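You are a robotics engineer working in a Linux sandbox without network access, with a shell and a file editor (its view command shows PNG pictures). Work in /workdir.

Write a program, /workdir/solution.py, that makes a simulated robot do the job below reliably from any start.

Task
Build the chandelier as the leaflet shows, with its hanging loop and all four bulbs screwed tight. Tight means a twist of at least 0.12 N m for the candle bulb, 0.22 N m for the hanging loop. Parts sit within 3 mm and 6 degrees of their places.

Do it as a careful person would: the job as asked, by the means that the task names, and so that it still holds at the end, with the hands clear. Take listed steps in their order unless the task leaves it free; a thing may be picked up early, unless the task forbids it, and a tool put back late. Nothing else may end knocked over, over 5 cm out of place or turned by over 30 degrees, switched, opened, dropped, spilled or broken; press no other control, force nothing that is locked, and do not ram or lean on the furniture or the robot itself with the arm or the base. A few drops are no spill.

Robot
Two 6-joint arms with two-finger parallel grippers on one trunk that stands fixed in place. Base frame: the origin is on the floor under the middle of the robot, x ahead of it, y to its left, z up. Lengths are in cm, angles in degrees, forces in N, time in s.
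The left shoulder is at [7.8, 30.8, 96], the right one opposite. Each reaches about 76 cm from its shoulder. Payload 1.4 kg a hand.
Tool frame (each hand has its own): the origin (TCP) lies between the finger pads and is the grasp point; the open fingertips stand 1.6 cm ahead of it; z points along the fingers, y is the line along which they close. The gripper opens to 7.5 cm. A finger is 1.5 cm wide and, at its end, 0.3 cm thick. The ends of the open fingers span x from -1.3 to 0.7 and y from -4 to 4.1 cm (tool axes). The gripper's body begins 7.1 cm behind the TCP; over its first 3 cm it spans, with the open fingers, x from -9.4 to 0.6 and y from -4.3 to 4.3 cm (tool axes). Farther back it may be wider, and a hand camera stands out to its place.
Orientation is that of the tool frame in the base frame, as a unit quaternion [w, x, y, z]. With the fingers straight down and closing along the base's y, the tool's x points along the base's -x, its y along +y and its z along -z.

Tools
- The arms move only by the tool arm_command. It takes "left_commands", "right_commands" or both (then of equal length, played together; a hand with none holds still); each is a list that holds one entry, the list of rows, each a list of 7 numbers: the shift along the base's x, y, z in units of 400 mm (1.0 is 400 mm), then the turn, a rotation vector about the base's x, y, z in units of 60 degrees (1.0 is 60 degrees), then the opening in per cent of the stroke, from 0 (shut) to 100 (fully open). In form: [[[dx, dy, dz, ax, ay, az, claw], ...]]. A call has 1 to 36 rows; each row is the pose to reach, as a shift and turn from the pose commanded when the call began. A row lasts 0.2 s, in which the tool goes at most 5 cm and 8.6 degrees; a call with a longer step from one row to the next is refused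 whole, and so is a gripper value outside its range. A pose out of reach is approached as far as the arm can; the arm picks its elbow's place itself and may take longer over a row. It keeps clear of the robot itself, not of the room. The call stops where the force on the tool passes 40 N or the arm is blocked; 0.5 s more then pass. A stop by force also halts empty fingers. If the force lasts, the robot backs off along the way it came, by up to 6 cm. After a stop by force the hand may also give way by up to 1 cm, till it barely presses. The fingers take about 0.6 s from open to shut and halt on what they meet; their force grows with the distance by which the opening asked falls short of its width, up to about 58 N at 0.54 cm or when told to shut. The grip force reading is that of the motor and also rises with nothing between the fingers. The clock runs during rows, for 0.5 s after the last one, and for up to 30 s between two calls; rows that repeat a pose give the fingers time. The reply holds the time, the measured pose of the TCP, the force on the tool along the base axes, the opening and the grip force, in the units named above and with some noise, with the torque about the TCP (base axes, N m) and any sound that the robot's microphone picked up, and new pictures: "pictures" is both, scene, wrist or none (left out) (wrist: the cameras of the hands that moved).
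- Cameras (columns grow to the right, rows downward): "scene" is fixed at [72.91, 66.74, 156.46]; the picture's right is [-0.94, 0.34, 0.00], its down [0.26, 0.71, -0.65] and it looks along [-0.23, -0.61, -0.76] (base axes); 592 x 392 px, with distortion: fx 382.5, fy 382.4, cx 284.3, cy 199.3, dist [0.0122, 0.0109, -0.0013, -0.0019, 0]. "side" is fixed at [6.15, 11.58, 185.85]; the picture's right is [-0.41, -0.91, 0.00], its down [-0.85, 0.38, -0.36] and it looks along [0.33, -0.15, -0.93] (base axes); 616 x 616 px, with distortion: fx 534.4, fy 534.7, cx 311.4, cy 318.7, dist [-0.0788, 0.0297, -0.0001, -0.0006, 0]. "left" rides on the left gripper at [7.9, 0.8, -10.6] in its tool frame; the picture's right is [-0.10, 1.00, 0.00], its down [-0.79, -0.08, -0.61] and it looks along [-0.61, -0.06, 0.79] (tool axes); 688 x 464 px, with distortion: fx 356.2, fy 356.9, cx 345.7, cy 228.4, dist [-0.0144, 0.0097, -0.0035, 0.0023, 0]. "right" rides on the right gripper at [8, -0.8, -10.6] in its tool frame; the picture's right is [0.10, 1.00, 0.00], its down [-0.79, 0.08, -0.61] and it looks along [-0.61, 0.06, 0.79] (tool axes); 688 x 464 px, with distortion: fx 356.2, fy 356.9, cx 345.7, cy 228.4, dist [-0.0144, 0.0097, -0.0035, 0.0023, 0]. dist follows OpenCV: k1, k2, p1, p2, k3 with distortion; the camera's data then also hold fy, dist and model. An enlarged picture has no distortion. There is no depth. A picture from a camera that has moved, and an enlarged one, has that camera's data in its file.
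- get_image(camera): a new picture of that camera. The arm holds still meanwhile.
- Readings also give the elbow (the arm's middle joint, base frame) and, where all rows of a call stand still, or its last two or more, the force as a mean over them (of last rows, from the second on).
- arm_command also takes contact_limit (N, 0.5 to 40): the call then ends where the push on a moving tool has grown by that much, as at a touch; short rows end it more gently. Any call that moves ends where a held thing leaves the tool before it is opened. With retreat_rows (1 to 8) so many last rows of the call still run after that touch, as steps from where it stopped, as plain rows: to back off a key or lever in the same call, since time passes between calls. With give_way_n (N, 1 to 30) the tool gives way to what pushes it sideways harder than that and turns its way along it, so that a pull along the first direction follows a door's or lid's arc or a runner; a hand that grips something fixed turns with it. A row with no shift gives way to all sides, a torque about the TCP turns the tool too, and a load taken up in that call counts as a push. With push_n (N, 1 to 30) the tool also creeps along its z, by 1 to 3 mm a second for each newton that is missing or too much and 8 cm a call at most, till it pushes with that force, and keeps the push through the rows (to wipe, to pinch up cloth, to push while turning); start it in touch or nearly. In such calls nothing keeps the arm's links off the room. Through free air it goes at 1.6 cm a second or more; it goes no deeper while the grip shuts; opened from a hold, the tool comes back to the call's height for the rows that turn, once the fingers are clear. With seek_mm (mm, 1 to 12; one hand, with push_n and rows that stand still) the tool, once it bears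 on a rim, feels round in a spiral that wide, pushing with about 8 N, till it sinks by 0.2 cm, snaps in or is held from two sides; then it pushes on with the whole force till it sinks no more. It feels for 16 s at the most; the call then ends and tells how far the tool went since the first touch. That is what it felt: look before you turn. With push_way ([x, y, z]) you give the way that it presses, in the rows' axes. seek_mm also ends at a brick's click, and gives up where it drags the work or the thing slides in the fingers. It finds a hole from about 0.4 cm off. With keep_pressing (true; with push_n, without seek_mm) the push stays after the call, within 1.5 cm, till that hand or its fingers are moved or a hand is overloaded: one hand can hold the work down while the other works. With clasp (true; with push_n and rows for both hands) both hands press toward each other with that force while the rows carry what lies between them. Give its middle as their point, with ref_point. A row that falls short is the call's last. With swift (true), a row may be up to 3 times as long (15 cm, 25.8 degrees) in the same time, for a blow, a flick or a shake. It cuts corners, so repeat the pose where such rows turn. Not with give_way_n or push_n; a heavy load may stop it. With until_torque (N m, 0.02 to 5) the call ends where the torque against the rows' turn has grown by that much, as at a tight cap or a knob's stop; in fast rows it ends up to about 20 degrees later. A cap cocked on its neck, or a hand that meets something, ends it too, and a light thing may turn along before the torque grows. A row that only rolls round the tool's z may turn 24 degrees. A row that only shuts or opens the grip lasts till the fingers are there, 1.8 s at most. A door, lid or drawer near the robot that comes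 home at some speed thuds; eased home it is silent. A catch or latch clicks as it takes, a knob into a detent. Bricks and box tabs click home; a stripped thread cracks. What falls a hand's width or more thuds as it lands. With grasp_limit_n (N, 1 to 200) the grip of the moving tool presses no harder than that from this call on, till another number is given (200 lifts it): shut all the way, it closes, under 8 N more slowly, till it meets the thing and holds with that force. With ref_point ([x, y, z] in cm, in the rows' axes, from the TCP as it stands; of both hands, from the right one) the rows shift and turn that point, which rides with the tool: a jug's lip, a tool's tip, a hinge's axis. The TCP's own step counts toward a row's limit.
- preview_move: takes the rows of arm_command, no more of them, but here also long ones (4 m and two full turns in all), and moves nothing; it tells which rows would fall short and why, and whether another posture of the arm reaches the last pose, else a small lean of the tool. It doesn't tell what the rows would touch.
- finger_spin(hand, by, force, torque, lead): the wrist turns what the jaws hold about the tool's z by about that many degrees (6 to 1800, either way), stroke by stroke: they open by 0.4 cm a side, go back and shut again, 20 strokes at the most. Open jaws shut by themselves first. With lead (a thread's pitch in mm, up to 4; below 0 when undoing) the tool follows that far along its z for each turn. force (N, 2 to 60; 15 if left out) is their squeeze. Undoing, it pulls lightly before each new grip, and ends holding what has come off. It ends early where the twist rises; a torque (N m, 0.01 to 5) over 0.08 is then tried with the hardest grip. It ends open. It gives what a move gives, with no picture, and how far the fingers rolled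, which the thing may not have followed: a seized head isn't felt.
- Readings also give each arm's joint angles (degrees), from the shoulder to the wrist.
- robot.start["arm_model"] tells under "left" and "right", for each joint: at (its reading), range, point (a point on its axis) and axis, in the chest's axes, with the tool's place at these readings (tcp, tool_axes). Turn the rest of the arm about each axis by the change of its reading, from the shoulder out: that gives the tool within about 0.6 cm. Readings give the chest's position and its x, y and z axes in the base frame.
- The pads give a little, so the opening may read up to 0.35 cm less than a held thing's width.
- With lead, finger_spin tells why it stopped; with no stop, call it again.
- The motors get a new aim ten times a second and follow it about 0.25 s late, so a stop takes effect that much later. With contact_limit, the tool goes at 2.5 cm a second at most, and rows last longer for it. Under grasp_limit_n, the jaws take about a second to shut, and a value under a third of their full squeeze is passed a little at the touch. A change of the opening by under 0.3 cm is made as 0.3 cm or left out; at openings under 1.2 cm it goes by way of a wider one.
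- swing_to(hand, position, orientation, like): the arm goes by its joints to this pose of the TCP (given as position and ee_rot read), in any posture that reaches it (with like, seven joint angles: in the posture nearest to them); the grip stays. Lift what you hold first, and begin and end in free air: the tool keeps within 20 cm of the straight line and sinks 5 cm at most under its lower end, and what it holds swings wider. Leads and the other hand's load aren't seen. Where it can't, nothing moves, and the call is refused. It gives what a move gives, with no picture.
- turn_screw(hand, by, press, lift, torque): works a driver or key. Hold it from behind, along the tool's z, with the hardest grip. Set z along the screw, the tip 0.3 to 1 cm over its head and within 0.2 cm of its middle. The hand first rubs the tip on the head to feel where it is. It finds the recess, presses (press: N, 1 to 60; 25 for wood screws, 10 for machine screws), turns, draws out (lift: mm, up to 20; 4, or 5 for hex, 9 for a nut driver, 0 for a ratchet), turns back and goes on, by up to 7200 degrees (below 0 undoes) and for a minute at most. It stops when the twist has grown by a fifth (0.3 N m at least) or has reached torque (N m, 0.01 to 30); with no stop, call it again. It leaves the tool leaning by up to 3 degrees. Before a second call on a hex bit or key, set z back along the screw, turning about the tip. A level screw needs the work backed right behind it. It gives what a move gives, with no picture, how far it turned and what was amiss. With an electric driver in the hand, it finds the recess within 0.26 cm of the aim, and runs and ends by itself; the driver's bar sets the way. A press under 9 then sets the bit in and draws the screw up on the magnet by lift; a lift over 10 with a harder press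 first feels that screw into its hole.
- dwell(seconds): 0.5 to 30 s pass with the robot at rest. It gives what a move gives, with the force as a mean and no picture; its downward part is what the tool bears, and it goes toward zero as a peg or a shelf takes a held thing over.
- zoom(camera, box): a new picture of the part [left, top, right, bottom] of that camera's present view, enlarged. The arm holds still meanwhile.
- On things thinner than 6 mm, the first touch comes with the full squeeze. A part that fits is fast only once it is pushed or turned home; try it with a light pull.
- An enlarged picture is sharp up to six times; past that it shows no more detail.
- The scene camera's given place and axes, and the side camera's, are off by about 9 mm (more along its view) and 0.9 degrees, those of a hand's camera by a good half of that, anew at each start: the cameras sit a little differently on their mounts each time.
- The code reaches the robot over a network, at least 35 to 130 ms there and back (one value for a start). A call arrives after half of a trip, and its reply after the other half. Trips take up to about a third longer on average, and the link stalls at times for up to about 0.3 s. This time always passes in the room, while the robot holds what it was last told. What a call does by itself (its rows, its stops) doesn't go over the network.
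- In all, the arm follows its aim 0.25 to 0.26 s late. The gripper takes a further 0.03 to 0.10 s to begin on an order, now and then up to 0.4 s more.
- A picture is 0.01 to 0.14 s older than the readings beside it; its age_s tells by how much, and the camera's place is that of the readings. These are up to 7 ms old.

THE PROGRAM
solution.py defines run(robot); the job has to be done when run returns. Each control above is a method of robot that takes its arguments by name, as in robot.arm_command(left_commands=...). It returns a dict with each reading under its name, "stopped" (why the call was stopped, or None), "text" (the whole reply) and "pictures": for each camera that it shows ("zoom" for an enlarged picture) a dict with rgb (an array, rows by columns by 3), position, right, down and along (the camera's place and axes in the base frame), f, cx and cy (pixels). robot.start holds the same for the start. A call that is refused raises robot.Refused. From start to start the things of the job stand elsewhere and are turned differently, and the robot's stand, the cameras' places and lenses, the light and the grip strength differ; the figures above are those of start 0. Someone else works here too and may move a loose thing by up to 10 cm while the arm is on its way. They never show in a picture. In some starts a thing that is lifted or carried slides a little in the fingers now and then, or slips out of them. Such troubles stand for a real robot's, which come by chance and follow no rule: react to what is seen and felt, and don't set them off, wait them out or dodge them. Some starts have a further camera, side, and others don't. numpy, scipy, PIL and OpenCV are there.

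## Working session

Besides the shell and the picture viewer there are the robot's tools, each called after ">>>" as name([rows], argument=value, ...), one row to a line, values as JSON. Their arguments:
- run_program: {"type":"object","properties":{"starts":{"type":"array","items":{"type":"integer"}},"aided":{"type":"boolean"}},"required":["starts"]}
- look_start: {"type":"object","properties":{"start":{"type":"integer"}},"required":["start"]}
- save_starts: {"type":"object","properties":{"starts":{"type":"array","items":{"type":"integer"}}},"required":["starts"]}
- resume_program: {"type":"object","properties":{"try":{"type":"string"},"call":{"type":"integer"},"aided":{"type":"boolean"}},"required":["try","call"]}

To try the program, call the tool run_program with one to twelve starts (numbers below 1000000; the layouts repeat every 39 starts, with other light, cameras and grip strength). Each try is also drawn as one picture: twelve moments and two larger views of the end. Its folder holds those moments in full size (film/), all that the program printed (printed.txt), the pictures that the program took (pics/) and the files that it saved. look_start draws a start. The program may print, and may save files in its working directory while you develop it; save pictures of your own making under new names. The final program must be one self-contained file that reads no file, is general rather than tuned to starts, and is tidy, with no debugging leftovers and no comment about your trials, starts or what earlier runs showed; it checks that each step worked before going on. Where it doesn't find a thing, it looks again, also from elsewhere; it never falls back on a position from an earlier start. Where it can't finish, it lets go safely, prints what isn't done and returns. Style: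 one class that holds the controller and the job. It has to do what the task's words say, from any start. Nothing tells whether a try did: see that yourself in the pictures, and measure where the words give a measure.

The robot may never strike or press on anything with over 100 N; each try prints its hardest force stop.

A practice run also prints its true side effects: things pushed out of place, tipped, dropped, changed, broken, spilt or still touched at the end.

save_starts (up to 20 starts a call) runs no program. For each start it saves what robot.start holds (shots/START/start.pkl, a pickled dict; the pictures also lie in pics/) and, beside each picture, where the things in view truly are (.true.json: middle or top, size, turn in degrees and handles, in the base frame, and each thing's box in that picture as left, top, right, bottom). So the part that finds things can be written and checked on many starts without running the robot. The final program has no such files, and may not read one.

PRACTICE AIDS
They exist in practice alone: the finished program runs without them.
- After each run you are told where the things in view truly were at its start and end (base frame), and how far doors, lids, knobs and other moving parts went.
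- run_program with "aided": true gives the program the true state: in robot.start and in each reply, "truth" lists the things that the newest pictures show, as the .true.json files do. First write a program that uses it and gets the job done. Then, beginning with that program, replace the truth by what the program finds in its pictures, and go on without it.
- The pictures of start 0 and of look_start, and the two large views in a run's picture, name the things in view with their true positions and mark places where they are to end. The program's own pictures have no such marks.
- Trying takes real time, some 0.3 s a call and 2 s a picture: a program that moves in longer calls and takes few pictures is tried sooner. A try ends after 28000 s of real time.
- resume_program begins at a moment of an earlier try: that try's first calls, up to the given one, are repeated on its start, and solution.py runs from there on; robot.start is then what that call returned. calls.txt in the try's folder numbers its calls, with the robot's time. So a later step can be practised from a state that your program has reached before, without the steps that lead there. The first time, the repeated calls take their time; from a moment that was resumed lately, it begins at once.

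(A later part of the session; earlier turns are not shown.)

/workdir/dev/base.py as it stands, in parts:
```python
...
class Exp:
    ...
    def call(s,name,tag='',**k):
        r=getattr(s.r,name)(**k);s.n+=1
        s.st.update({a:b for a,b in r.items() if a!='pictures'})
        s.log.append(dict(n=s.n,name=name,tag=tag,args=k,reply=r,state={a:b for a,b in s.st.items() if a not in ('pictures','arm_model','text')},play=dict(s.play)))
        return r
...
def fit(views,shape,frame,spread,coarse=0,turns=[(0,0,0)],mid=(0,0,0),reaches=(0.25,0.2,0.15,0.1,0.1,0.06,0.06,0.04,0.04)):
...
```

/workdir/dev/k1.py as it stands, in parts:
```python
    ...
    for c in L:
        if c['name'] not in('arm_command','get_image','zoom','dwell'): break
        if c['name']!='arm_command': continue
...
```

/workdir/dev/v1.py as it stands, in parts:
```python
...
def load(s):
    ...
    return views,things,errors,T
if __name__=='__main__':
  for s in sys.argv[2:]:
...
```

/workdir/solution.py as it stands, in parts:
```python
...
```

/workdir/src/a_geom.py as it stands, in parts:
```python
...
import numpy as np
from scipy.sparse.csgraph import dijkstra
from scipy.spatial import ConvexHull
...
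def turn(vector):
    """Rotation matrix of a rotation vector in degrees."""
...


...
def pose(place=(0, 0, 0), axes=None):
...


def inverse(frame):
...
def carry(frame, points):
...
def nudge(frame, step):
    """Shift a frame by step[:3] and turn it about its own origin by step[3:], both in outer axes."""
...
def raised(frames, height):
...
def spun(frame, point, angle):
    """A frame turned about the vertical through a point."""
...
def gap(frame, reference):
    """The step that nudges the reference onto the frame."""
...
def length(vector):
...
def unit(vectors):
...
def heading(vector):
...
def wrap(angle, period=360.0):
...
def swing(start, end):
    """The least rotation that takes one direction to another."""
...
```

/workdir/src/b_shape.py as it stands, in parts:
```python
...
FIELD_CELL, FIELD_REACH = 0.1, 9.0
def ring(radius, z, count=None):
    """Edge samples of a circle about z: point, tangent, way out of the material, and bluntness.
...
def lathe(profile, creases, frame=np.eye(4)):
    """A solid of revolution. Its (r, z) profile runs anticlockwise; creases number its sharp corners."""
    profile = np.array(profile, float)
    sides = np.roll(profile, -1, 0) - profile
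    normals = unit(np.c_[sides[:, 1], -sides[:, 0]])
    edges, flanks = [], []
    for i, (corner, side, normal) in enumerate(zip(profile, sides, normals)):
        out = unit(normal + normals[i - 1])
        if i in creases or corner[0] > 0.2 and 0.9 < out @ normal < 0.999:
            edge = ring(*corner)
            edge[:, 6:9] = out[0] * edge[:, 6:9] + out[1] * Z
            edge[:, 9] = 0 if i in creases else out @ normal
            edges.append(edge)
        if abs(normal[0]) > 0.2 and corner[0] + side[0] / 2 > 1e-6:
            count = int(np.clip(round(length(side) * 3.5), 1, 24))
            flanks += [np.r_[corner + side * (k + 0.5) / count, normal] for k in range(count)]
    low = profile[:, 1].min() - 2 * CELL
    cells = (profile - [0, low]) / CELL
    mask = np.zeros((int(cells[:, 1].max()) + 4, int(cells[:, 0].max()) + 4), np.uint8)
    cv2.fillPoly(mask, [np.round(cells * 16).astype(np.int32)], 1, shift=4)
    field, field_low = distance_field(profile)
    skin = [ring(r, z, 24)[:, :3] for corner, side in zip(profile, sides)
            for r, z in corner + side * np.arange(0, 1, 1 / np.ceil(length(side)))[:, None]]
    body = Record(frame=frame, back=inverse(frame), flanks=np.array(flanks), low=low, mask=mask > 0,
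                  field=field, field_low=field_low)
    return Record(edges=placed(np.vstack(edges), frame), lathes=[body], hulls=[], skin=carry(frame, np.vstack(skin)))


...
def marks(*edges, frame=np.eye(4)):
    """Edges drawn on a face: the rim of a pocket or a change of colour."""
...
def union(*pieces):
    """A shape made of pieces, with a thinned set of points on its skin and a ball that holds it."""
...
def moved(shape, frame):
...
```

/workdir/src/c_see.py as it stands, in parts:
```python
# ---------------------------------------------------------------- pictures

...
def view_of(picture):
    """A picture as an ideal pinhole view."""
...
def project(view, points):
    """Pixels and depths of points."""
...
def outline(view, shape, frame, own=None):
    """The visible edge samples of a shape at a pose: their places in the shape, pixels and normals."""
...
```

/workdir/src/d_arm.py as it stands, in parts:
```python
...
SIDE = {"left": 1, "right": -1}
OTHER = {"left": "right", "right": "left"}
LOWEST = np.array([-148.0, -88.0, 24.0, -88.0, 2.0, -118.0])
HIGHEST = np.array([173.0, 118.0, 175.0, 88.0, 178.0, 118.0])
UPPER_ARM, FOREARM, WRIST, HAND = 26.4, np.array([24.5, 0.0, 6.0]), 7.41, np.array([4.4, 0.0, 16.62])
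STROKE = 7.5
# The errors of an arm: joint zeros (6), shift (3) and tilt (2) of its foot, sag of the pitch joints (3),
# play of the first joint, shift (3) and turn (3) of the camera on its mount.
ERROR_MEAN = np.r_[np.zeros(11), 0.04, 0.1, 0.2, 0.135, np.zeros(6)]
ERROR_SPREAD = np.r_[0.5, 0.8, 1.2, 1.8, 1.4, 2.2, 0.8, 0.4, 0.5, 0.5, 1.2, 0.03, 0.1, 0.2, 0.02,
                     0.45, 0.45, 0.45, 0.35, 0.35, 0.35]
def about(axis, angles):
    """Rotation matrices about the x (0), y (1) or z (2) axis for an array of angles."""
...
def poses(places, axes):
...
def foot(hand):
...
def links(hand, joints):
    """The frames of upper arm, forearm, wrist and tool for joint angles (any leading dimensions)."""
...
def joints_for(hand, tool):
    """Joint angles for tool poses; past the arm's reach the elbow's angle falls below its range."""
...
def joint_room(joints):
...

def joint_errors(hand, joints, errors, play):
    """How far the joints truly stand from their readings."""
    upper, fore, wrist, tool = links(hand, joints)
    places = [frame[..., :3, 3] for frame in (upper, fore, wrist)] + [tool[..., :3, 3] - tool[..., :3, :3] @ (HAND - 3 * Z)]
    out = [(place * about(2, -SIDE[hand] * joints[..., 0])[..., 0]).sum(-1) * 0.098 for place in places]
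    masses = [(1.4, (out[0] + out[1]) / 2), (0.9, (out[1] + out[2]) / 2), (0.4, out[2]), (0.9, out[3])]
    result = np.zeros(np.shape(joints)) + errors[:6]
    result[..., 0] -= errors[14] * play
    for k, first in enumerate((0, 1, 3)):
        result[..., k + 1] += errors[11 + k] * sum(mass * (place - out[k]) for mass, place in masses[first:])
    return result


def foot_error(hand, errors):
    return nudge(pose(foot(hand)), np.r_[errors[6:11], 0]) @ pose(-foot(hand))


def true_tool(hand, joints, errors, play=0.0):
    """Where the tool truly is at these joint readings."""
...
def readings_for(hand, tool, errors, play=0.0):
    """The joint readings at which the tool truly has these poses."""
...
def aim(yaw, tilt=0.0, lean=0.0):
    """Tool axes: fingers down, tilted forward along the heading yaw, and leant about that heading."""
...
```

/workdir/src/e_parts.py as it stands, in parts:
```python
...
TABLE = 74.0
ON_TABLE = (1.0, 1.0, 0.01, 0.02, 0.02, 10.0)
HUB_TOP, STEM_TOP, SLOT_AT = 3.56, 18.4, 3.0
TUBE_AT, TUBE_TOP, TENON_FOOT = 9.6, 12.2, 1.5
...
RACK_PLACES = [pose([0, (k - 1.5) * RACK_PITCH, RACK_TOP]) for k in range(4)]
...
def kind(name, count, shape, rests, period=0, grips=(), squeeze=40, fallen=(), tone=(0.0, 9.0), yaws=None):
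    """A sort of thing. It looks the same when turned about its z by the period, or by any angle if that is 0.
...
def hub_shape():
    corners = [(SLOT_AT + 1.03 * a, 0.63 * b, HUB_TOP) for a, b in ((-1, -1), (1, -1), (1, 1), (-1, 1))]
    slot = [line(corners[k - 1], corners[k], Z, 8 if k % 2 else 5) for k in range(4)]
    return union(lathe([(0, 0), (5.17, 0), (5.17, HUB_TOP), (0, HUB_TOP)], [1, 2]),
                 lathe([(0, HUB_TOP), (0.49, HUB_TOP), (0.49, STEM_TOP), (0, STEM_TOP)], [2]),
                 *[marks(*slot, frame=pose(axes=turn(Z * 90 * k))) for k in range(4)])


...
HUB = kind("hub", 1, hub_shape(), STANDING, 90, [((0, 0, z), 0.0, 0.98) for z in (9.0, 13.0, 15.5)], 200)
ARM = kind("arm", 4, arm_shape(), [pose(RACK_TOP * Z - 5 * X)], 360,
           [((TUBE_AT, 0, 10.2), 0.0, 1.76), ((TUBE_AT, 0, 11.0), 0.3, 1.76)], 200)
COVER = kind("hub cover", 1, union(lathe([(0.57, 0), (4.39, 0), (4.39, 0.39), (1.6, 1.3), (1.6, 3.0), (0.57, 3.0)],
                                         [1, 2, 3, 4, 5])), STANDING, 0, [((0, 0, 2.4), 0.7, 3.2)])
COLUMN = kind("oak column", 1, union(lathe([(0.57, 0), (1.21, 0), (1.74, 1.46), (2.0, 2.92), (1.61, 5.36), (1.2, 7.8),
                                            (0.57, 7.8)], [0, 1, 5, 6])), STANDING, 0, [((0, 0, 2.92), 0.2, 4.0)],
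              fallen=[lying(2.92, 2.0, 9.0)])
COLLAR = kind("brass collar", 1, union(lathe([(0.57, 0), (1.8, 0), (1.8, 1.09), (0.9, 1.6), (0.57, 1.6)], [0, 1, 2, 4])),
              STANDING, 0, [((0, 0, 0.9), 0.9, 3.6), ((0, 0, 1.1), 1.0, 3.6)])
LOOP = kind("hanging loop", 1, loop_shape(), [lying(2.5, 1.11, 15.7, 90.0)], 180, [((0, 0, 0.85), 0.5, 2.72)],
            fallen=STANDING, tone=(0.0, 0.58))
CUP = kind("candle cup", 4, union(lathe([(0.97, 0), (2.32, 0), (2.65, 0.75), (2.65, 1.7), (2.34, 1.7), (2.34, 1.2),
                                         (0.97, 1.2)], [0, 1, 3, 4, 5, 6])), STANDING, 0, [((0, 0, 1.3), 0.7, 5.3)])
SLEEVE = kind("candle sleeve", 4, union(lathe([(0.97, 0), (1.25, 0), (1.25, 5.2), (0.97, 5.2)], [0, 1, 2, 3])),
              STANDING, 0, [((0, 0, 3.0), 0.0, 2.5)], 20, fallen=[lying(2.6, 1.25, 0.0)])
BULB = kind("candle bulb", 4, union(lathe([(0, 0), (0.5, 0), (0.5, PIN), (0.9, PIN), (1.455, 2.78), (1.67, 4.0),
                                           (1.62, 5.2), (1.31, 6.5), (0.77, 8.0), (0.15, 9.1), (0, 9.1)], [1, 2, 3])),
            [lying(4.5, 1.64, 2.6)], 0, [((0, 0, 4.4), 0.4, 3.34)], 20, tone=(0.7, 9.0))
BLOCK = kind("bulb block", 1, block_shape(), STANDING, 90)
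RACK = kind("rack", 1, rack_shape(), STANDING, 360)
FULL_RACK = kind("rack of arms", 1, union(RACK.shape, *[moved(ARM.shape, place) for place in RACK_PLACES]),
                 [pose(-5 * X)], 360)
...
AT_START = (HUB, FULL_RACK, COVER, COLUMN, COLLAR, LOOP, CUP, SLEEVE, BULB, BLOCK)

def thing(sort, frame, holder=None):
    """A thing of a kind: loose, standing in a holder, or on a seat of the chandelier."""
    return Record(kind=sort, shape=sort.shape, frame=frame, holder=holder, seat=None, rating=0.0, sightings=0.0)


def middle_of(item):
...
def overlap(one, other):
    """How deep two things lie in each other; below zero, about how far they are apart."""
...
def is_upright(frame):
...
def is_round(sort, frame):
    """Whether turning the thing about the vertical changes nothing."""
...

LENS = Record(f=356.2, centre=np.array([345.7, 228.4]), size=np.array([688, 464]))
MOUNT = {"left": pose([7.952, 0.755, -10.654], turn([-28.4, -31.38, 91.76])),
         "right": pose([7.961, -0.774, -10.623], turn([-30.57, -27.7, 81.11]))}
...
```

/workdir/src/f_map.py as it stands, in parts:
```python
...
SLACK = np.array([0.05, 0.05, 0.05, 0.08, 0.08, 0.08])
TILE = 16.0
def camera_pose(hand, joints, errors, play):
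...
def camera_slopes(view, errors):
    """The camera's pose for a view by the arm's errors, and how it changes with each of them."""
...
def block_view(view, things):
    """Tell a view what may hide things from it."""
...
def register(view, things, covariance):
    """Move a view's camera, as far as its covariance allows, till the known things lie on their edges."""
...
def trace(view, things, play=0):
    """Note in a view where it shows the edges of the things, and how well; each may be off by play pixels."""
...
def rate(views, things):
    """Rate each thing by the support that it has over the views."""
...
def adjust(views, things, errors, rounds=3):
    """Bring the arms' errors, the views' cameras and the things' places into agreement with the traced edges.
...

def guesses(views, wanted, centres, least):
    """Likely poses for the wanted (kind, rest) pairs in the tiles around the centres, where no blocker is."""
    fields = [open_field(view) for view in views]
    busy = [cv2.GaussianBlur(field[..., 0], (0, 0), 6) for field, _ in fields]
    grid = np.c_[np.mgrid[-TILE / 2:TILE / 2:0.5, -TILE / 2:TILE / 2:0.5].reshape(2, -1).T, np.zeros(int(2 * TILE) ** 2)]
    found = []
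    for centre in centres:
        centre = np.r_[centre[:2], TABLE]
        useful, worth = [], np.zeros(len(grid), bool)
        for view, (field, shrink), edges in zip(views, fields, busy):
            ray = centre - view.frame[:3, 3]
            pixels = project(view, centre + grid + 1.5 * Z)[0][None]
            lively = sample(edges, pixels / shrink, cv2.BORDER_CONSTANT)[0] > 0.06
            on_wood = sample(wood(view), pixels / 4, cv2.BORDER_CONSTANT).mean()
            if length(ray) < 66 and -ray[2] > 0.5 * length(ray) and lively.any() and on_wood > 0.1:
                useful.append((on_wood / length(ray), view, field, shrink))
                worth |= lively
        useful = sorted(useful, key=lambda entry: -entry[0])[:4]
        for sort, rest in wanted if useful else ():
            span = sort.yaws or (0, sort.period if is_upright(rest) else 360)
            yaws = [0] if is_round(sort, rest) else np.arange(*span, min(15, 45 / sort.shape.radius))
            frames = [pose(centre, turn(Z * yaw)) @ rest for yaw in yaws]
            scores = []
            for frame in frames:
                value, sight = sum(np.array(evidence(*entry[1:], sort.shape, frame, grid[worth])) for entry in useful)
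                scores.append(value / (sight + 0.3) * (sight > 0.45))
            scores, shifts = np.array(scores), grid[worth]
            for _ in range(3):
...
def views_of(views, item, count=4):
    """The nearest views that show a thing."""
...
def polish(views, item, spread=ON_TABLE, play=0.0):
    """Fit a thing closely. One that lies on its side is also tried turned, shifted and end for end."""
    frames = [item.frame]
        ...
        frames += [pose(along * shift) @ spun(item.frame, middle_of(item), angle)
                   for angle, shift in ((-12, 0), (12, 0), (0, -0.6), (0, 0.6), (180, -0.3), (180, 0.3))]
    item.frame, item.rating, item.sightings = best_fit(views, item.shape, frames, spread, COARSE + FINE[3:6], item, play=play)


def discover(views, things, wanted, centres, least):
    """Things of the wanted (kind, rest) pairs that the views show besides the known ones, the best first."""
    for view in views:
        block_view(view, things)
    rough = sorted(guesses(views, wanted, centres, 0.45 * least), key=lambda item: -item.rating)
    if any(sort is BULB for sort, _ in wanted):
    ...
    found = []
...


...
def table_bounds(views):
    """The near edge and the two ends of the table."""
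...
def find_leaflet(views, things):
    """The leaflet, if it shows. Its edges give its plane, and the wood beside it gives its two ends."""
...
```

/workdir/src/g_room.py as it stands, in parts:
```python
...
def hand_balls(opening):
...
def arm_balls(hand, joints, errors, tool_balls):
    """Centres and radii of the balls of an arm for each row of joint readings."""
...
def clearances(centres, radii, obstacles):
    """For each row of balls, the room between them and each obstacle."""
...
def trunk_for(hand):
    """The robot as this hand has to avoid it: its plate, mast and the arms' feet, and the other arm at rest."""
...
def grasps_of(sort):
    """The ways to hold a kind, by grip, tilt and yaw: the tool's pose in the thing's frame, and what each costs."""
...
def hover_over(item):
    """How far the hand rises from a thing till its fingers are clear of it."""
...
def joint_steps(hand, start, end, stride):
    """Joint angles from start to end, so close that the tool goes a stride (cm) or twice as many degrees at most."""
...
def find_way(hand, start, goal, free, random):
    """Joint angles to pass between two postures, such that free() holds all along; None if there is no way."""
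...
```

View /workdir/dev/m1.png

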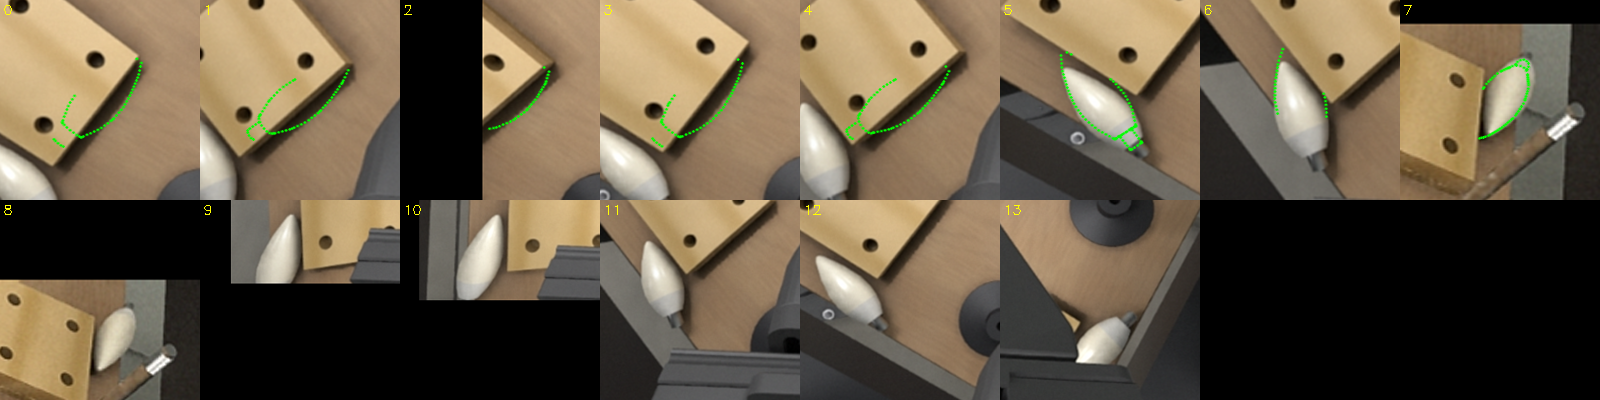

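```bash
cd /workdir; python - <<'E'
s=open('src/f_map.py').read()
s=s.replace("def guesses(views, wanted, centres, least):","def guesses(views, things, wanted, centres, least):")
s=s.replace("where no blocker is.","where no known thing is.")
s=s.replace("""        useful = sorted(useful, key=lambda entry: -entry[0])[:4]
        for sort, rest in wanted if useful else ():
""","""        useful = sorted(useful, key=lambda entry: -entry[0])[:4]
        worth &= (clearances((centre + grid + Z)[:, None], np.zeros(1), things) > 0.9).all(1)
        for sort, rest in wanted if worth.any() else ():
""")
s=s.replace("guesses(views, wanted, centres, 0.45 * least)","guesses(views, things, wanted, centres, 0.45 * least)")
s=s.replace("for angle, shift in ((-12, 0), (12, 0), (0, -0.6), (0, 0.6), (180, -0.3), (180, 0.3))]","for angle, shift in ((-12, 0), (12, 0), (0, -0.8), (0, 0.8), (180, -0.4), (180, 0.4))]")
open('src/f_map.py','w').write(s)

s=open('src/d_arm.py').read()
a=s.index("def joint_errors(");b=s.index("def foot_error(")
s=s[:a]+'''def weight_torques(hand, joints):
    """The torques (N m) with which the arm's own weight loads its joints."""
    upper, fore, wrist, tool = links(hand, joints)
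    places = [frame[..., :3, 3] for frame in (upper, fore, wrist)] + [tool[..., :3, 3] - tool[..., :3, :3] @ (HAND - 3 * Z)]
    out = [(place * about(2, -SIDE[hand] * joints[..., 0])[..., 0]).sum(-1) * 0.098 for place in places]
    masses = [(1.4, (out[0] + out[1]) / 2), (0.9, (out[1] + out[2]) / 2), (0.4, out[2]), (0.9, out[3])]
    torques = np.zeros(np.shape(joints))
    for k, first in enumerate((0, 1, 3)):
        torques[..., k + 1] = sum(mass * (place - out[k]) for mass, place in masses[first:])
    return torques


def joint_errors(hand, joints, errors, play):
    """How far the joints truly stand from their readings."""
    return errors[:6] + np.r_[0, errors[11:14], 0, 0] * weight_torques(hand, joints) - np.eye(6)[0] * errors[14] * play


def joint_commands(hand, path, sides, force):
    """What to command so that the soft joints follow a path from these sides while the TCP exerts a force."""
    levers = links(hand, path[:, None] + np.eye(6))[3][..., :3, 3] - links(hand, path)[3][:, None, :3, 3]
    bend = np.degrees(np.degrees(levers @ force) / 100 / STIFFNESS)
    return np.clip(path + bend + sides * (LAG + LAG_BY_LOAD * np.abs(weight_torques(hand, path))), LOWEST - 1, HIGHEST + 1)


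'''+s[b:]
s=s.replace("STROKE = 7.5\n","""STROKE = 7.5
# The joints' stiffness (N m a radian), and how far friction makes them trail (degrees, and degrees per N m of load).
STIFFNESS = np.array([80.0, 80.0, 80.0, 10.0, 10.0, 10.0])
LAG, LAG_BY_LOAD = np.array([0.18, 0.12, 0.23, 0.13, 0.34, 0.22]), np.array([0.0, 0.072, 0.04, 0.316, 0.0, 0.0])
""")
open('src/d_arm.py','w').write(s)

s=open('src/e_parts.py').read()
s=s.replace("LENS = Record(f=356.2, centre=np.array([345.7, 228.4]), size=np.array([688, 464]))\n","")
s=s.replace("[((0, 0, 4.4), 0.4, 3.34)]","[((0, 0, 4.4), 0.4, 3.34), ((0, 0, 4.4), 0.9, 3.34)]")
s=s.replace('''                 lathe([(0, HUB_TOP), (0.49, HUB_TOP), (0.49, STEM_TOP), (0, STEM_TOP)], [2]),
''','''                 lathe([(0, HUB_TOP), (0.49, HUB_TOP), (0.49, STEM_TOP - 1.2), (0.49, STEM_TOP - 0.6), (0.49, STEM_TOP),
                        (0, STEM_TOP)], []), marks(ring(0.49, STEM_TOP, 20)),
''')
s=s.replace('''

def thing(sort''','''

def seat(sort, base, frame, mouth, drops=(), twist=0.0):
    """A part's place in the frame of its base, which is the hub or the part on another seat.

    The part first meets the base when it is higher by the mouth. It is let go at one of the drops above its place,
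    or, with a twist (N m) to reach, where its thread begins."""
    return Record(kind=sort, base=base, frame=frame, mouth=mouth, drops=drops or (mouth - 0.5,), twist=twist, part=None)


def leaflet_steps():
    """The seats in the leaflet's order, step by step."""
    def on_stem(sort, height, *more):
        return [seat(sort, None, pose(height * Z), STEM_TOP - height, *more)]

    def on_tubes(sort, height, *more):
        return [seat(sort, arm, pose([TUBE_AT, 0, height]), TUBE_TOP - height, *more) for arm in arms]

    arms = [seat(ARM, None, pose(axes=turn(Z * 90 * k)) @ pose(SLOT_AT * X), HUB_TOP - TENON_FOOT, (0.15,)) for k in range(4)]
    return [arms, on_stem(COVER, 4.75, (0.8, 2.6, 4.4)), on_stem(COLUMN, 7.75, (0.5, 2.2)), on_stem(COLLAR, 15.55, (0.4,)),
            on_stem(LOOP, 17.15, (), 0.22), on_tubes(CUP, 5.57, (0.5, 1.8)), on_tubes(SLEEVE, 6.77, (0.5, 1.8)),
            on_tubes(BULB, TUBE_TOP - 1.36, (), 0.12)]


def thing(sort''')
open('src/e_parts.py','w').write(s)
s=open('src/b_shape.py').read()
s=s.replace("    edges, flanks = [], []\n","    edges, flanks = [np.zeros((0, 10))], []\n")
open('src/b_shape.py','w').write(s)
E
sed -i 's/^from scipy.sparse.csgraph/from scipy.optimize import linear_sum_assignment\nfrom scipy.sparse.csgraph/' src/a_geom.py
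cat > src/h_control.py <<'E'
# ---------------------------------------------------------------- the job

SURVEY = np.array([(9, 13, 99, 52, 51, 105), (-8, 26, 89, 74, 36, 70), (-23, 29, 73, 77, 51, 99), (-21, 29, 65, 71, 78, 109),
                   (21, 41, 40, 77, 101, 107), (26, 34, 63, 52, 92, -80), (32, -2, 122, 53, 141, -85),
                   (74, 0, 116, 79, 129, -74), (8, -24, 131, 58, 130, -103), (-21, 12, 85, 67, 112, -50)], float)
MARGIN, HOVER = 2.4, 2.0
NO_FORCE = np.zeros(3)


class Setback(Exception):
    """A step has not worked and has to be planned anew."""


class Builder:
    """Controls the two arms and builds the chandelier with them."""

    def __init__(self, robot):
        self.robot, self.state = robot, dict(robot.start)
        self.random = np.random.default_rng(0)
        self.arms = {hand: Record(errors=ERROR_MEAN.copy(), aimed=self.read(hand), sides=np.zeros(6), play=0.0,
                                  opening=self.state[hand + "_opening"], item=None, held=None, parked=False,
                                  trunk=trunk_for(hand), lens=view_of(robot.start["pictures"][hand]))
                     for hand in SIDE}
        self.table = Record(near=0.0, right=-56.0, left=56.0, top=TABLE + 20)
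        self.things, self.hub, self.steps = [], None, leaflet_steps()

    # ------------------------------------------------------------ moving

    def call(self, control, **arguments):
        reply = getattr(self.robot, control)(**arguments)
        self.state.update({name: value for name, value in reply.items() if name != "pictures"})
        return reply

    def read(self, hand):
        w, x, y, z = self.state[hand + "_ee_rot"]
        return pose(self.state[hand + "_position"], Rotation.from_quat([x, y, z, w]).as_matrix())

    def joints(self, hand):
        return joints_for(hand, self.read(hand))

    def tool(self, hand):
        return true_tool(hand, self.joints(hand), self.arms[hand].errors, self.arms[hand].play)

    def send(self, hand, tools, **options):
        """Command a list of poses, one a row. Returns why the arm was stopped, if it was."""
        arm = self.arms[hand]
        arm.parked = False
        for first in range(0, len(tools), 36):
            part = tools[first:first + 36]
            rows = [[*(gap(tool, arm.aimed) / ([40] * 3 + [60] * 3)).tolist(), 100 * float(arm.opening) / STROKE] for tool in part]
            stopped = self.call("arm_command", **{hand + "_commands": [rows]}, **options)["stopped"]
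            arm.aimed = self.read(hand) if stopped or "seek_mm" in options else part[-1]
            if arm.item:
                arm.item.frame = self.tool(hand) @ arm.held
            if stopped:
                return stopped
        return None

    def follow(self, hand, path, force=None, stride=4.7, hold=0, **options):
        """Take the joints along a path. With a force (N) the TCP is in touch and exerts it; else it is in free air."""
        arm, path = self.arms[hand], np.array(path)
        start = last = self.joints(hand)
        sides = []
        for joints in path:
            moving = np.abs(joints - last) > 0.04
            arm.sides, last = np.where(moving, np.sign(joints - last), arm.sides), np.where(moving, joints, last)
            sides.append(arm.sides)
        commands = joint_commands(hand, path, np.array(sides), NO_FORCE if force is None else force)
        tools = [arm.aimed]
        for tool in links(hand, commands)[3]:
            step = gap(tool, tools[-1])
            count = int(max(length(step[:3]) / stride, length(step[3:]) / 8.3)) + 1
            tools += [nudge(tools[-1], step * (k + 1) / count) for k in range(count)]
        stopped = self.send(hand, tools[1:] + tools[-1:] * hold, **options)
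        slews = np.r_[start[0], path[:-2, 0] if not stopped else (), self.joints(hand)[0]]
        for change in np.diff(slews):
            arm.play = float(np.clip(arm.play + change / arm.errors[14], -1, 1))
        if stopped and "until_torque" not in options:
            raise Setback(f"the {hand} arm was stopped: {stopped}")
        if force is None:
            miss = gap(self.read(hand), links(hand, path[-1])[3])
            arm.aimed = nudge(arm.aimed, miss * (0.9 if length(miss[:3]) > 0.8 else 0.3))
        return stopped

    def readings(self, hand, tools):
        """Joint readings for true tool poses that are passed in this order."""
        arm = self.arms[hand]
        change = readings_for(hand, tools[-1], arm.errors, arm.play)[0] - self.joints(hand)[0]
        return readings_for(hand, tools, arm.errors, np.sign(change) if abs(change) > 0.1 else arm.play)

    def glide(self, hand, goal, pace=1.5, **how):
        """Move the tool straight to a pose, by the pace (cm) a row."""
        start = self.tool(hand)
        step = gap(goal, start)
        count = int(max(length(step[:3]) / pace, length(step[3:]) / 6)) + 1
        path = self.readings(hand, np.array([nudge(start, step * (k + 1) / count) for k in range(count)]))
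        if joint_room(path).min() < min(-1.5, joint_room(self.joints(hand)) - 0.5):
            raise Setback(f"the {hand} arm cannot reach its aim")
        return self.follow(hand, path, **how)

    def rise(self, hand, height):
        """Lift the tool straight by the height, or as far as the arm reaches."""
        tools = np.array([raised(self.tool(hand), lift) for lift in np.linspace(height, 0, 12)[:-1]])
        reachable = joint_room(readings_for(hand, tools, self.arms[hand].errors)) > 0
        if reachable.any():
            self.glide(hand, tools[reachable.argmax()])

    def grip(self, hand, opening, squeeze=200):
        self.arms[hand].opening = min(opening, STROKE)
        self.send(hand, [self.arms[hand].aimed], grasp_limit_n=squeeze)
        return self.state[hand + "_opening"]

    def travel(self, hand, goal, opening=None):
        """Take an arm round everything to a pose or posture, with the other arm at rest."""
        arm = self.arms[hand]
        if goal is not PARK:
            self.park(OTHER[hand])
        start = self.joints(hand)
        goal = goal if np.ndim(goal) == 1 else self.readings(hand, goal[None])[0]
        now = self.state[hand + "_opening"]
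        opening = arm.opening if opening is None else min(opening, STROKE)
        balls = [hand_balls(now)] + ([hand_balls(opening)[:-len(BODY_BALLS)]] if abs(opening - now) > 0.5 and not arm.item else [])
        if arm.item:
            skin = carry(arm.held, arm.item.shape.skin)
            balls[1:] = [np.c_[skin, np.full(len(skin), 0.2)]]
        obstacles = [item for item in self.things if item is not arm.item]
        ends = np.array([start, goal])
        at_ends = np.array([self.rooms(hand, ends[:1], np.vstack(balls), obstacles)[0],
                            self.rooms(hand, ends[1:], np.vstack(balls), obstacles)[0]])
        places = links(hand, ends)[3][:, :3, 3]

        def free(joints):
            tcp = links(hand, joints)[3][:, :3, 3]
            away = np.linalg.norm(tcp[:, None] - places, axis=2)[..., None]
            needed = np.minimum(np.minimum(at_ends, 0.7 * at_ends) - 0.1 + 0.15 * away, MARGIN).min(1)
            over_table = tcp[:, 0] > min(self.table.near + 5, places[:, 0].min() - 0.5) if arm.item else True
            return (self.rooms(hand, joints, np.vstack(balls), obstacles) > needed).all(1) & over_table

        way = find_way(hand, start, goal, free, self.random)
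        if way is None:
            raise Setback(f"there is no free way for the {hand} arm")
        path = np.vstack([joint_steps(hand, one, other, 1.0) for one, other in zip([start] + way, way)])
        chosen = [0]
        while chosen[-1] < len(path) - 1:
            chosen.append(min(chosen[-1] + int(np.clip(min(chosen[-1] + 2, len(path) - chosen[-1]) / 2, 1, 4)), len(path) - 1))
        arm.opening = opening
        self.follow(hand, path[chosen])

    def park(self, hand):
        if not self.arms[hand].parked:
            self.travel(hand, PARK)
            self.arms[hand].parked = True
E
cat > src/i_look.py <<'E'
    # ------------------------------------------------------------ looking

    def look(self, hand, at=None, half=5.0):
        """A view by a hand's camera: the whole picture, or an enlarged one that spans half (cm) round a point."""
        arm = self.arms[hand]
        if at is None:
            picture = self.call("get_image", camera=hand)["pictures"][hand]
        else:
            lens = arm.lens
            lens.frame = camera_pose(hand, self.joints(hand), arm.errors, arm.play)
            pixel, depth = project(lens, at)
            span = lens.size * min(half * lens.f / depth / lens.size[1], 0.5)
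            pixel = np.clip(pixel, span, lens.size - span)
            picture = self.call("zoom", camera=hand, box=[round(v) for v in np.r_[pixel - span, pixel + span]])["pictures"]["zoom"]
        view = view_of(picture)
        view.hand, view.play, view.opening = hand, arm.play, self.state[hand + "_opening"]
        view.joints, view.mount = joints_for(hand, view.frame @ inverse(MOUNT[hand])), nudge(MOUNT[hand], arm.errors[15:])
        view.frame = camera_pose(hand, view.joints, arm.errors, arm.play)
        block_view(view, self.things)
        return view

    def look_at(self, point, distance=30.0, hands=SIDE):
        """Take a camera to some place from which it sees a point from about this distance, and look."""
        choices = []
        for hand in hands:
            axes = aim(self.random.uniform(-180, 180, 300), self.random.uniform(-25, 55, 300))
            rays = axes @ unit([-0.31, 0, 0.95]) * distance * self.random.uniform(0.8, 1.3, (300, 1))
            tools = poses(point - rays - axes @ MOUNT[hand][:3, 3], axes)
            costs = self.stand_costs(hand, tools, [0], self.arms[hand].opening, self.things, 2.0)
            costs += 6 * np.abs(unit(rays)[:, 2] + 0.88) + self.random.uniform(0, 1, 300) + self.arms[hand].parked
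            choices.append((costs.min(), hand, tools[costs.argmin()]))
        cost, hand, tool = min(choices, key=lambda choice: choice[0])
        if np.isinf(cost):
            return None
        self.travel(hand, tool)
        return self.look(hand)

    def missing(self, sorts=AT_START):
        """The kinds of which not all are known."""
        return [sort for sort in sorts if sum(item.kind is sort for item in self.things) < sort.count]

    def search(self, views, sorts, least, centres=None, fallen=False):
        """Add the missing things of these kinds that the views show."""
        wanted = [(sort, rest) for sort in self.missing(sorts) for rest in sort.rests + sort.fallen * fallen]
        if centres is None:
            centres = list(itertools.product(np.arange(22, 80, TILE), np.arange(-64, 70, TILE)))
        for item in discover(views, self.things, wanted, centres, least) if wanted else ():
            if self.missing([item.kind]):
                self.things.append(item)

    def comb(self, sorts, near, fallen=False):
        """Look all over the table, beginning near a point, till no thing of these kinds is missing."""
        xs = np.arange(self.table.near + 9, 75, 18)
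        spots = [np.array([x, y, TABLE]) for x in xs for y in np.linspace(self.table.right + 10, self.table.left - 10, 6)]
        views = []
        for spot in [np.r_[near[:2], TABLE]] * 2 + sorted(spots, key=lambda spot: length(spot - near)):
            view = self.look_at(spot) if self.missing(sorts) else None
            if view:
                views = views[-1:] + [view]
                self.search([view], sorts, 0.48, fallen=fallen)
                self.search(views, sorts, 0.4, [spot], fallen)
        return not self.missing(sorts)

    def survey(self):
        """Look over the table with both hands: this finds the things and tells the errors of the arms."""
        views, errors = [], {hand: arm.errors for hand, arm in self.arms.items()}
        covariance = {hand: np.diag(ERROR_SPREAD ** 2) for hand in SIDE}
        for hand, posture in itertools.product(SIDE, SURVEY):
            self.travel(hand, posture, 0.0)
            view = self.look(hand)
            slopes = camera_slopes(view, errors[hand])[1]
            register(view, self.things, slopes @ covariance[hand] @ slopes.T + np.diag((3 * SLACK) ** 2))
            views.append(view)
            for stage in range(2):
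                trace(view, self.things, 7)
                covariance = adjust(views, self.things, errors)
                rate(views, self.things)
                self.things = [item for item in self.things if item.rating > 0.33]
                if not stage:
                    self.search([view], AT_START, 0.48)
            view.maps.clear()
            self.arms[hand].errors = errors[hand]
        for play in (5, 0):
            for view in views:
                trace(view, self.things, play)
            adjust(views, self.things, errors)
            for item in self.things if play else ():
                polish(views_of(views, item), item)
        for hand in SIDE:
            self.arms[hand].errors = errors[hand]
        rate(views, self.things)
        self.things = [item for item in self.things if item.rating > 0.33]
        self.search(views, AT_START, 0.36)
        self.things += find_leaflet(views, self.things)
        for view in views:
            block_view(view, self.things)
        self.table = table_bounds(views)
        self.comb(AT_START, np.array([40.0, 0.0, TABLE]))
        for full in [item for item in self.things if item.kind is FULL_RACK]:
            rack = thing(RACK, full.frame)
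            self.things = [item for item in self.things if item is not full] + [rack]
            self.things += [thing(ARM, rack.frame @ place, rack) for place in RACK_PLACES]
        self.hub = next((item for item in self.things if item.kind is HUB), None)

    def forget(self, item):
        self.things = [other for other in self.things if other is not item]

    def sight_loose(self, hand, item):
        """Look at a loose thing from where the hand is and bring its place up to date. Returns whether it is there."""
        view, before = self.look(hand), item.frame
        polish([view], item, (1.0, 1.0, 0.1, 0.3, 0.3, 10.0), play=1.0)
        if item.rating > 0.4 and item.sightings > 0.25:
            return True
        item.frame = before
        self.forget(item)
        centres = [middle_of(item)[:2] + TILE * np.array(tile) for tile in itertools.product((-0.5, 0.5), repeat=2)]
        self.search([view], [item.kind], 0.42, centres, True)
        self.comb([item.kind], middle_of(item), True)
        return False

    def sight_held(self, hand, view):
        """Measure in a view how the hand holds its thing."""
        arm = self.arms[hand]
        grip = np.array(arm.item.kind.grips[0][0], float)
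        pivot = carry(arm.held, grip)
        inner = Record(**{**vars(view), "frame": view.mount})
        block_view(inner, [])
        starts = [pose(pivot, turn(Y * angle)) @ pose(-pivot) @ arm.held for angle in (0, -7, 7)]
        held, rating, _ = best_fit([inner], arm.item.shape, starts, (0.3, 0.1, 0.3, 1.5, 6.0, 2.0), pivot=grip, play=0.6)
        if rating < 0.3:
            raise Setback(f"the {arm.item.kind.name} does not sit in the hand as it should")
        arm.held = held
        arm.item.frame = view.frame @ inverse(view.mount) @ held

    def group(self, base=None):
        """A base with all that sits on it; for the hub, the whole chandelier."""
        base = base or self.hub
        return [base] + [item for item in self.things if item.seat and (base is self.hub or self.base_of(item.seat) is base)]

    def base_of(self, place):
        return place.base.part if place.base else self.hub

    def sight_base(self, view, base, point, play=0.8):
        """Measure in a view where the hub or an arm stands, most closely near a point. Returns its pose, or None."""
        group, back = self.group(base), inverse(base.frame)
        whole = union(*[moved(item.shape, back @ item.frame) for item in group])
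        block_view(view, [item for item in self.things if not any(item is member for member in group)])
        pivot = carry(back, point)
        frame, rating, share = best_fit([view], whole, [base.frame], (0.6, 0.6, 0.15, 0.3, 0.3, 2.0), COARSE[2:] + FINE[3:],
                                        pivot=pivot, play=play)
        if rating > 0.3 and share > 0.03:
            level = pose(np.r_[carry(frame, pivot)[:2], point[2]], turn(Z * heading(frame[:3, 0]))) @ pose(-pivot)
            for item in group:
                item.frame = level @ back @ item.frame
        block_view(view, self.things)
        if rating > 0.3 and share > 0.03:
            return fit([view], base.shape, frame, (0.06, 0.06, 0.04, 0.05, 0.05, 0.3), FINE[3:], base, pivot)
        return None

    def find_chandelier(self):
        """Look for the chandelier where it has got to."""
        for _ in range(4):
            view = self.look_at(self.hub.frame[:3, 3] + 4 * Z, 34)
            if view:
                group, back = self.group(), inverse(self.hub.frame)
                whole = union(*[moved(item.shape, back @ item.frame) for item in group])
                block_view(view, [item for item in self.things if not any(item is member for member in group)])
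                starts = [spun(self.hub.frame, self.hub.frame[:3, 3], angle) for angle in np.arange(-45, 45, 5)]
                frame, rating, _ = best_fit([view], whole, starts, ON_TABLE, COARSE, pivot=np.zeros(3), play=5.0)
                if rating > 0.35:
                    for item in group:
                        item.frame = frame @ back @ item.frame
                    return
        raise Setback("the chandelier is not where it stood")
E
cat > src/j_plan.py <<'E'
    # ------------------------------------------------------------ planning

    def rooms(self, hand, joints, tool_balls, obstacles):
        """For each posture, the room that the arm has to the table's top, to its ends and to each obstacle."""
        arm, table = self.arms[hand], self.table
        centres, radii = arm_balls(hand, joints, arm.errors, tool_balls)
        ends = np.minimum(centres[..., 1] - table.right, table.left - centres[..., 1]) + 1.5
        return np.c_[(centres[..., 2] - table.top - radii).min(1), (ends - radii).min(1),
                     clearances(centres, radii, [arm.trunk, *obstacles])]

    def stand_costs(self, hand, tools, lifts, opening, obstacles, least=0.3, costs=0.0):
        """What it costs the hand to be at each pose, at each of the lifts above it: infinite where it cannot."""
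        costs = np.broadcast_to(costs, tools.shape[:-2]).astype(float).ravel()
        flat, balls = tools.reshape(-1, 4, 4), hand_balls(min(opening, STROKE))
        postures = np.zeros((len(lifts), len(flat), 6))
        for lift, joints in zip(lifts, postures):
            some = np.isfinite(costs)
            joints[some] = readings_for(hand, raised(flat[some], lift), self.arms[hand].errors)
            room = joint_room(joints[some])
            costs[some] += np.where(room > 2, 3 * np.exp(-np.abs(room) / 7) / len(lifts), np.inf)
        for joints in postures:
            some = np.isfinite(costs)
            if some.any():
                rooms = self.rooms(hand, joints[some], balls, obstacles) - least
                rooms[:, 0] += 0.2
                crowding = np.exp(-np.abs(rooms) / 0.6) @ np.r_[1.0, np.full(rooms.shape[1] - 1, 3.0)]
                costs[some] += np.where(rooms.min(1) > 0, crowding, np.inf)
        return costs.reshape(tools.shape[:-2])

    def pick_costs(self, hand, item, frames, obstacles):
        """For a thing at each of these poses: the cost of each grasp, and the opening that it takes."""
        grasps = grasps_of(item.kind)
        tools = frames[..., None, None, None, :, :] @ grasps.tools
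        steep = np.where(tools[..., 2, 2] < -0.5, grasps.costs, np.inf)
        lifts = (0, hover_over(item))
        wide = self.stand_costs(hand, tools, lifts, grasps.width + 2.4, obstacles, costs=steep)
        narrow = self.stand_costs(hand, tools, lifts, grasps.width + 1.1, obstacles, costs=np.where(wide > 2.5, steep, np.inf)) + 1
        return np.minimum(wide, narrow), grasps.width + np.where(narrow < wide, 1.1, 2.4)

    def seat_costs(self, hand, place, frame, obstacles):
        """For a seat at this pose and each grasp: the cost, the drop, and the yaw by which the part is turned there."""
        grasps = grasps_of(place.kind)
        tools, opening = frame @ grasps.tools, grasps.width + 1.2
        above = self.stand_costs(hand, tools, [place.mouth + HOVER], opening, obstacles,
                                 costs=np.where(np.isfinite(grasps.costs).any(-1, keepdims=True), 0, np.inf))
        costs = np.array([self.stand_costs(hand, tools, [drop], opening, obstacles, costs=above) + 0.25 * drop
                          for drop in place.drops])
        costs, drops = costs.min(0), np.array(place.drops)[costs.argmin(0)]
        if place.kind is ARM:
            return costs, drops, np.zeros(costs.shape)
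        best = np.broadcast_to(costs.argmin(-1)[..., None], costs.shape)
        return np.take_along_axis(costs, best, -1), np.take_along_axis(drops, best, -1), YAWS[best] - YAWS

    def others(self, item):
        return [other for other in self.things if other is not item]

    def seat_pose(self, place, site=None):
        """Where a seat is, or would be with the hub at a site."""
        if site is None:
            return self.base_of(place).frame @ place.frame
        return (site @ place.base.frame if place.base else site) @ place.frame

    def built(self, site, sort=None):
        """The chandelier at a site as it stands when the turn of this kind has come."""
        steps = itertools.takewhile(lambda step: step[0].kind is not sort, self.steps)
        return [thing(HUB, site)] + [thing(place.kind, self.seat_pose(place, site)) for step in steps for place in step]

    def choose(self, places):
        """The best way to bring a loose part to one of these empty seats, such that the others stay possible."""
        sort = places[0].kind
        loose = [item for item in self.things if item.kind is sort and not item.seat]
        plans = [[Record(cost=np.inf, item=item, seat=place) for place in places] for item in loose]
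        for hand in SIDE:
            picks = [self.pick_costs(hand, item, item.frame, self.others(item)) for item in loose]
            fixed = [item for item in self.things if item.kind is not sort or item.seat]
            for column, place in enumerate(places if any(np.isfinite(pick[0]).any() for pick in picks) else ()):
                costs, drops, yaws = self.seat_costs(hand, place, self.seat_pose(place), fixed)
                for row, (pick, openings) in enumerate(picks):
                    total = pick + costs + 0.3 * self.arms[hand].parked
                    best, plan = np.unravel_index(total.argmin(), total.shape), plans[row][column]
                    if total[best] < plan.cost:
                        vars(plan).update(cost=total[best], hand=hand, grasp=grasps_of(sort).tools[best],
                                          opening=openings[best], drop=drops[best], yaw=yaws[best])
        pairs = zip(*linear_sum_assignment([[min(plan.cost, 40) for plan in row] for row in plans]))
        return min((plans[row][column] for row, column in pairs), key=lambda plan: plan.cost)

    def choose_spot(self, item, places, site, reserved=()):
        """The best way to set a part down elsewhere, from where it can be brought to one of the seats."""
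        sort, grasps = item.kind, grasps_of(item.kind)
        later = [other for other in self.others(item) if other is not self.hub and not other.seat] + self.built(site, sort)
        around = later + self.group()
        fixed = [other for other in later if other.kind is not sort]
        picks = {hand: self.pick_costs(hand, item, item.frame, self.others(item)) for hand in SIDE}
        usable = {hand: np.min([self.seat_costs(hand, place, self.seat_pose(place, site), fixed)[0] for place in places], 0)
                  for hand in SIDE}
        hands = [hand for hand in SIDE if np.isfinite(picks[hand][0]).any()]
        rest = min(sort.rests + sort.fallen, key=lambda rest: abs(rest[2, 2] - item.frame[2, 2]))
        turns = about(2, [0.0] if is_round(sort, rest) else YAWS)
        grid = np.mgrid[self.table.near + 7:62:2.0, self.table.right + 9:self.table.left - 9:2.0].reshape(2, -1).T
        grid = np.c_[grid, np.full(len(grid), TABLE)]
        size = np.linalg.norm(carry(rest, sort.shape.skin)[:, :2], axis=1).max()
        room = clearances(grid[:, None] + 2 * Z, np.array([size]), [*around, *reserved, *self.built(site)]).min(1)
        reach = {hand: np.linalg.norm(grid - foot(hand) * (1, 1, 0) - TABLE * Z, axis=1) for hand in SIDE}
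        worth = np.where(room > 1.2, 4 * np.exp(-np.abs(room) / 2), np.inf) + np.linalg.norm(grid - middle_of(item), axis=1) / 40
        for some in (hands, [hand for hand in SIDE if np.isfinite(usable[hand]).any()]):
            worth += np.min([((reach[hand] - 38) / 14) ** 4 for hand in some] or [np.inf], 0)
        best = Record(cost=np.inf)
        for count in range(24):
            spot = worth.argmin()
            if np.isinf(worth[spot]) or best.cost < 6 + count / 2 and count > 3:
                break
            frames = poses(grid[spot], turns) @ rest
            there = {hand: self.pick_costs(hand, item, frames, around)[0] for hand in SIDE}
            onward = np.min([(there[hand] + usable[hand]).reshape(len(frames), -1).min(1) for hand in SIDE], 0)
            for hand in hands:
                put = there[hand] if sort.period else there[hand].min(-1, keepdims=True)
                total = picks[hand][0] + put + np.minimum(onward, 30)[:, None, None, None] + worth[spot]
                index = np.unravel_index(total.argmin(), total.shape)
                if total[index] < best.cost:
                    spin = 0 if sort.period else YAWS[there[hand][index[:3]].argmin()] - YAWS[index[3]]
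                    best = Record(cost=total[index], item=item, hand=hand, grasp=grasps.tools[index[1:]],
                                  opening=picks[hand][1][index[1:]], goal=frames[index[0]] @ pose(axes=turn(Z * spin)))
            worth[np.linalg.norm(grid - grid[spot], axis=1) < 5] = np.inf
        return best

    def choose_strokes(self, sort, frame, obstacles):
        """The hand and tilt that turn a standing part about its axis best, and the yaws that the strokes may take."""
        (point, ahead, width), best = sort.grips[0], Record(cost=np.inf)
        yaws, opening = np.arange(0, 360, 5.0), 2 * np.abs(sort.shape.skin[:, :2]).max() + 1.6
        tilts = np.array([0.0, -8, 8, -16, 16, -25, 25, -35, 35])
        axes = aim(yaws, tilts[:, None])
        tools = poses(carry(frame, point) - ahead * axes[..., 2], axes)
        for hand in SIDE:
            low = self.stand_costs(hand, tools, [0], opening, obstacles, 0.5)
            entries = self.stand_costs(hand, tools, [4.5], opening, obstacles, costs=low)
            for tilt, costs, entry in zip(tilts, low, entries):
                order = np.roll(np.arange(len(yaws)), -np.isinf(costs).argmax())
                for possible, run in itertools.groupby(order, lambda k: np.isfinite(costs[k])):
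                    run = list(run)
                    cost = 100 / len(run) + abs(tilt) / 10 + 0.2 * entry[run].min() + 0.3 * self.arms[hand].parked
                    if possible and len(run) > 8 and cost < best.cost:
                        best = Record(cost=cost, hand=hand, tilt=tilt, opening=opening, low=yaws[run[0]],
                                      high=yaws[run[0]] + 5 * (len(run) - 1), entry=yaws[run[0]] + 5 * entry[run].argmin())
        return best

    def choose_slide(self, site):
        """The best way to slide the hub to a site, and the poses that it passes."""
        hub, best = self.hub, Record(cost=np.inf)
        fixed = [item for item in self.others(hub) if item.kind is ARM or not item.kind.grips]
        step = gap(site, hub.frame)
        for hand in SIDE:
            pick, openings = self.pick_costs(hand, hub, hub.frame, self.others(hub))
            for angle in wrap(step[5], 90) + np.array([-90, 0, 90]):
                frames = np.array([nudge(hub.frame, np.r_[step[:2], 0, 0, 0, angle] * share) for share in np.linspace(0, 1, 5)])
                total = pick + abs(angle) / 60
                for frame in frames[1:]:
                    total = self.stand_costs(hand, frame @ grasps_of(HUB).tools, (0, 3), 3.4, fixed, 1.0, total)
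                index = np.unravel_index(total.argmin(), total.shape)
                if total[index] < best.cost:
                    best = Record(cost=total[index], item=hub, hand=hand, grasp=grasps_of(HUB).tools[index],
                                  opening=openings[index], goal=frames[-1])
        return best

    def choose_site(self):
        """Where to build: clear of what is fixed, within easy reach, and with little to be moved for it."""
        hub, arms = self.hub, self.steps[0]
        x, y, yaw = np.mgrid[self.table.near + 9:52:1.5, -27:27.1:1.5, 0:90:15].reshape(3, -1)
        sites = np.vstack([hub.frame[None], poses(np.c_[x, y, np.full(len(x), TABLE)], about(2, yaw))])
        spokes = np.array([place.frame[:3, 0] for place in arms])
        balls = np.vstack([(0, 0, 2, 5.2), np.c_[8 * spokes + 4 * Z, [1.5] * 4], np.c_[12.6 * spokes + 3 * Z, [2.7] * 4]])
        centres = balls[:, :3] @ sites[:, :3, :3].transpose(0, 2, 1) + sites[:, None, :3, 3]
        way = sites[:, :3, 3] - hub.frame[:3, 3]
        lane = hub.frame[:3, 3] + 2 * Z + way[:, None] * np.linspace(0.1, 1, 8)[:, None]
        around = self.others(hub)
        movable = np.array([bool(item.kind.grips) and item.kind is not ARM for item in around])
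        room, lane_room = clearances(centres, balls[:, 3], around), clearances(lane, np.full(8, 5.2), around)
        lane_room[0] = FIELD_REACH
        tubes = centres[:, 5:, :2]
        reach = np.array([np.linalg.norm(tubes - foot(hand)[:2], axis=2) for hand in SIDE])
        rack = next(item for item in self.things if item.kind is ARM)
        rack_hand = int(rack.frame[1, 3] < 0)
        edge = tubes[..., 0].min(1) - self.table.near
        slack = np.r_[0.0, np.ones(len(x))]
        costs = ((np.maximum(reach.min(0) - 41, 0) / 4) ** 2).sum(1) + ((np.maximum(reach[rack_hand] - 48, 0) / 5) ** 2).sum(1)
        costs += (np.maximum(24 - tubes[..., 0], 0) ** 2).sum(1) / 12 + 3 * np.exp(-np.abs(room[:, ~movable].min(1)) / 1.5)
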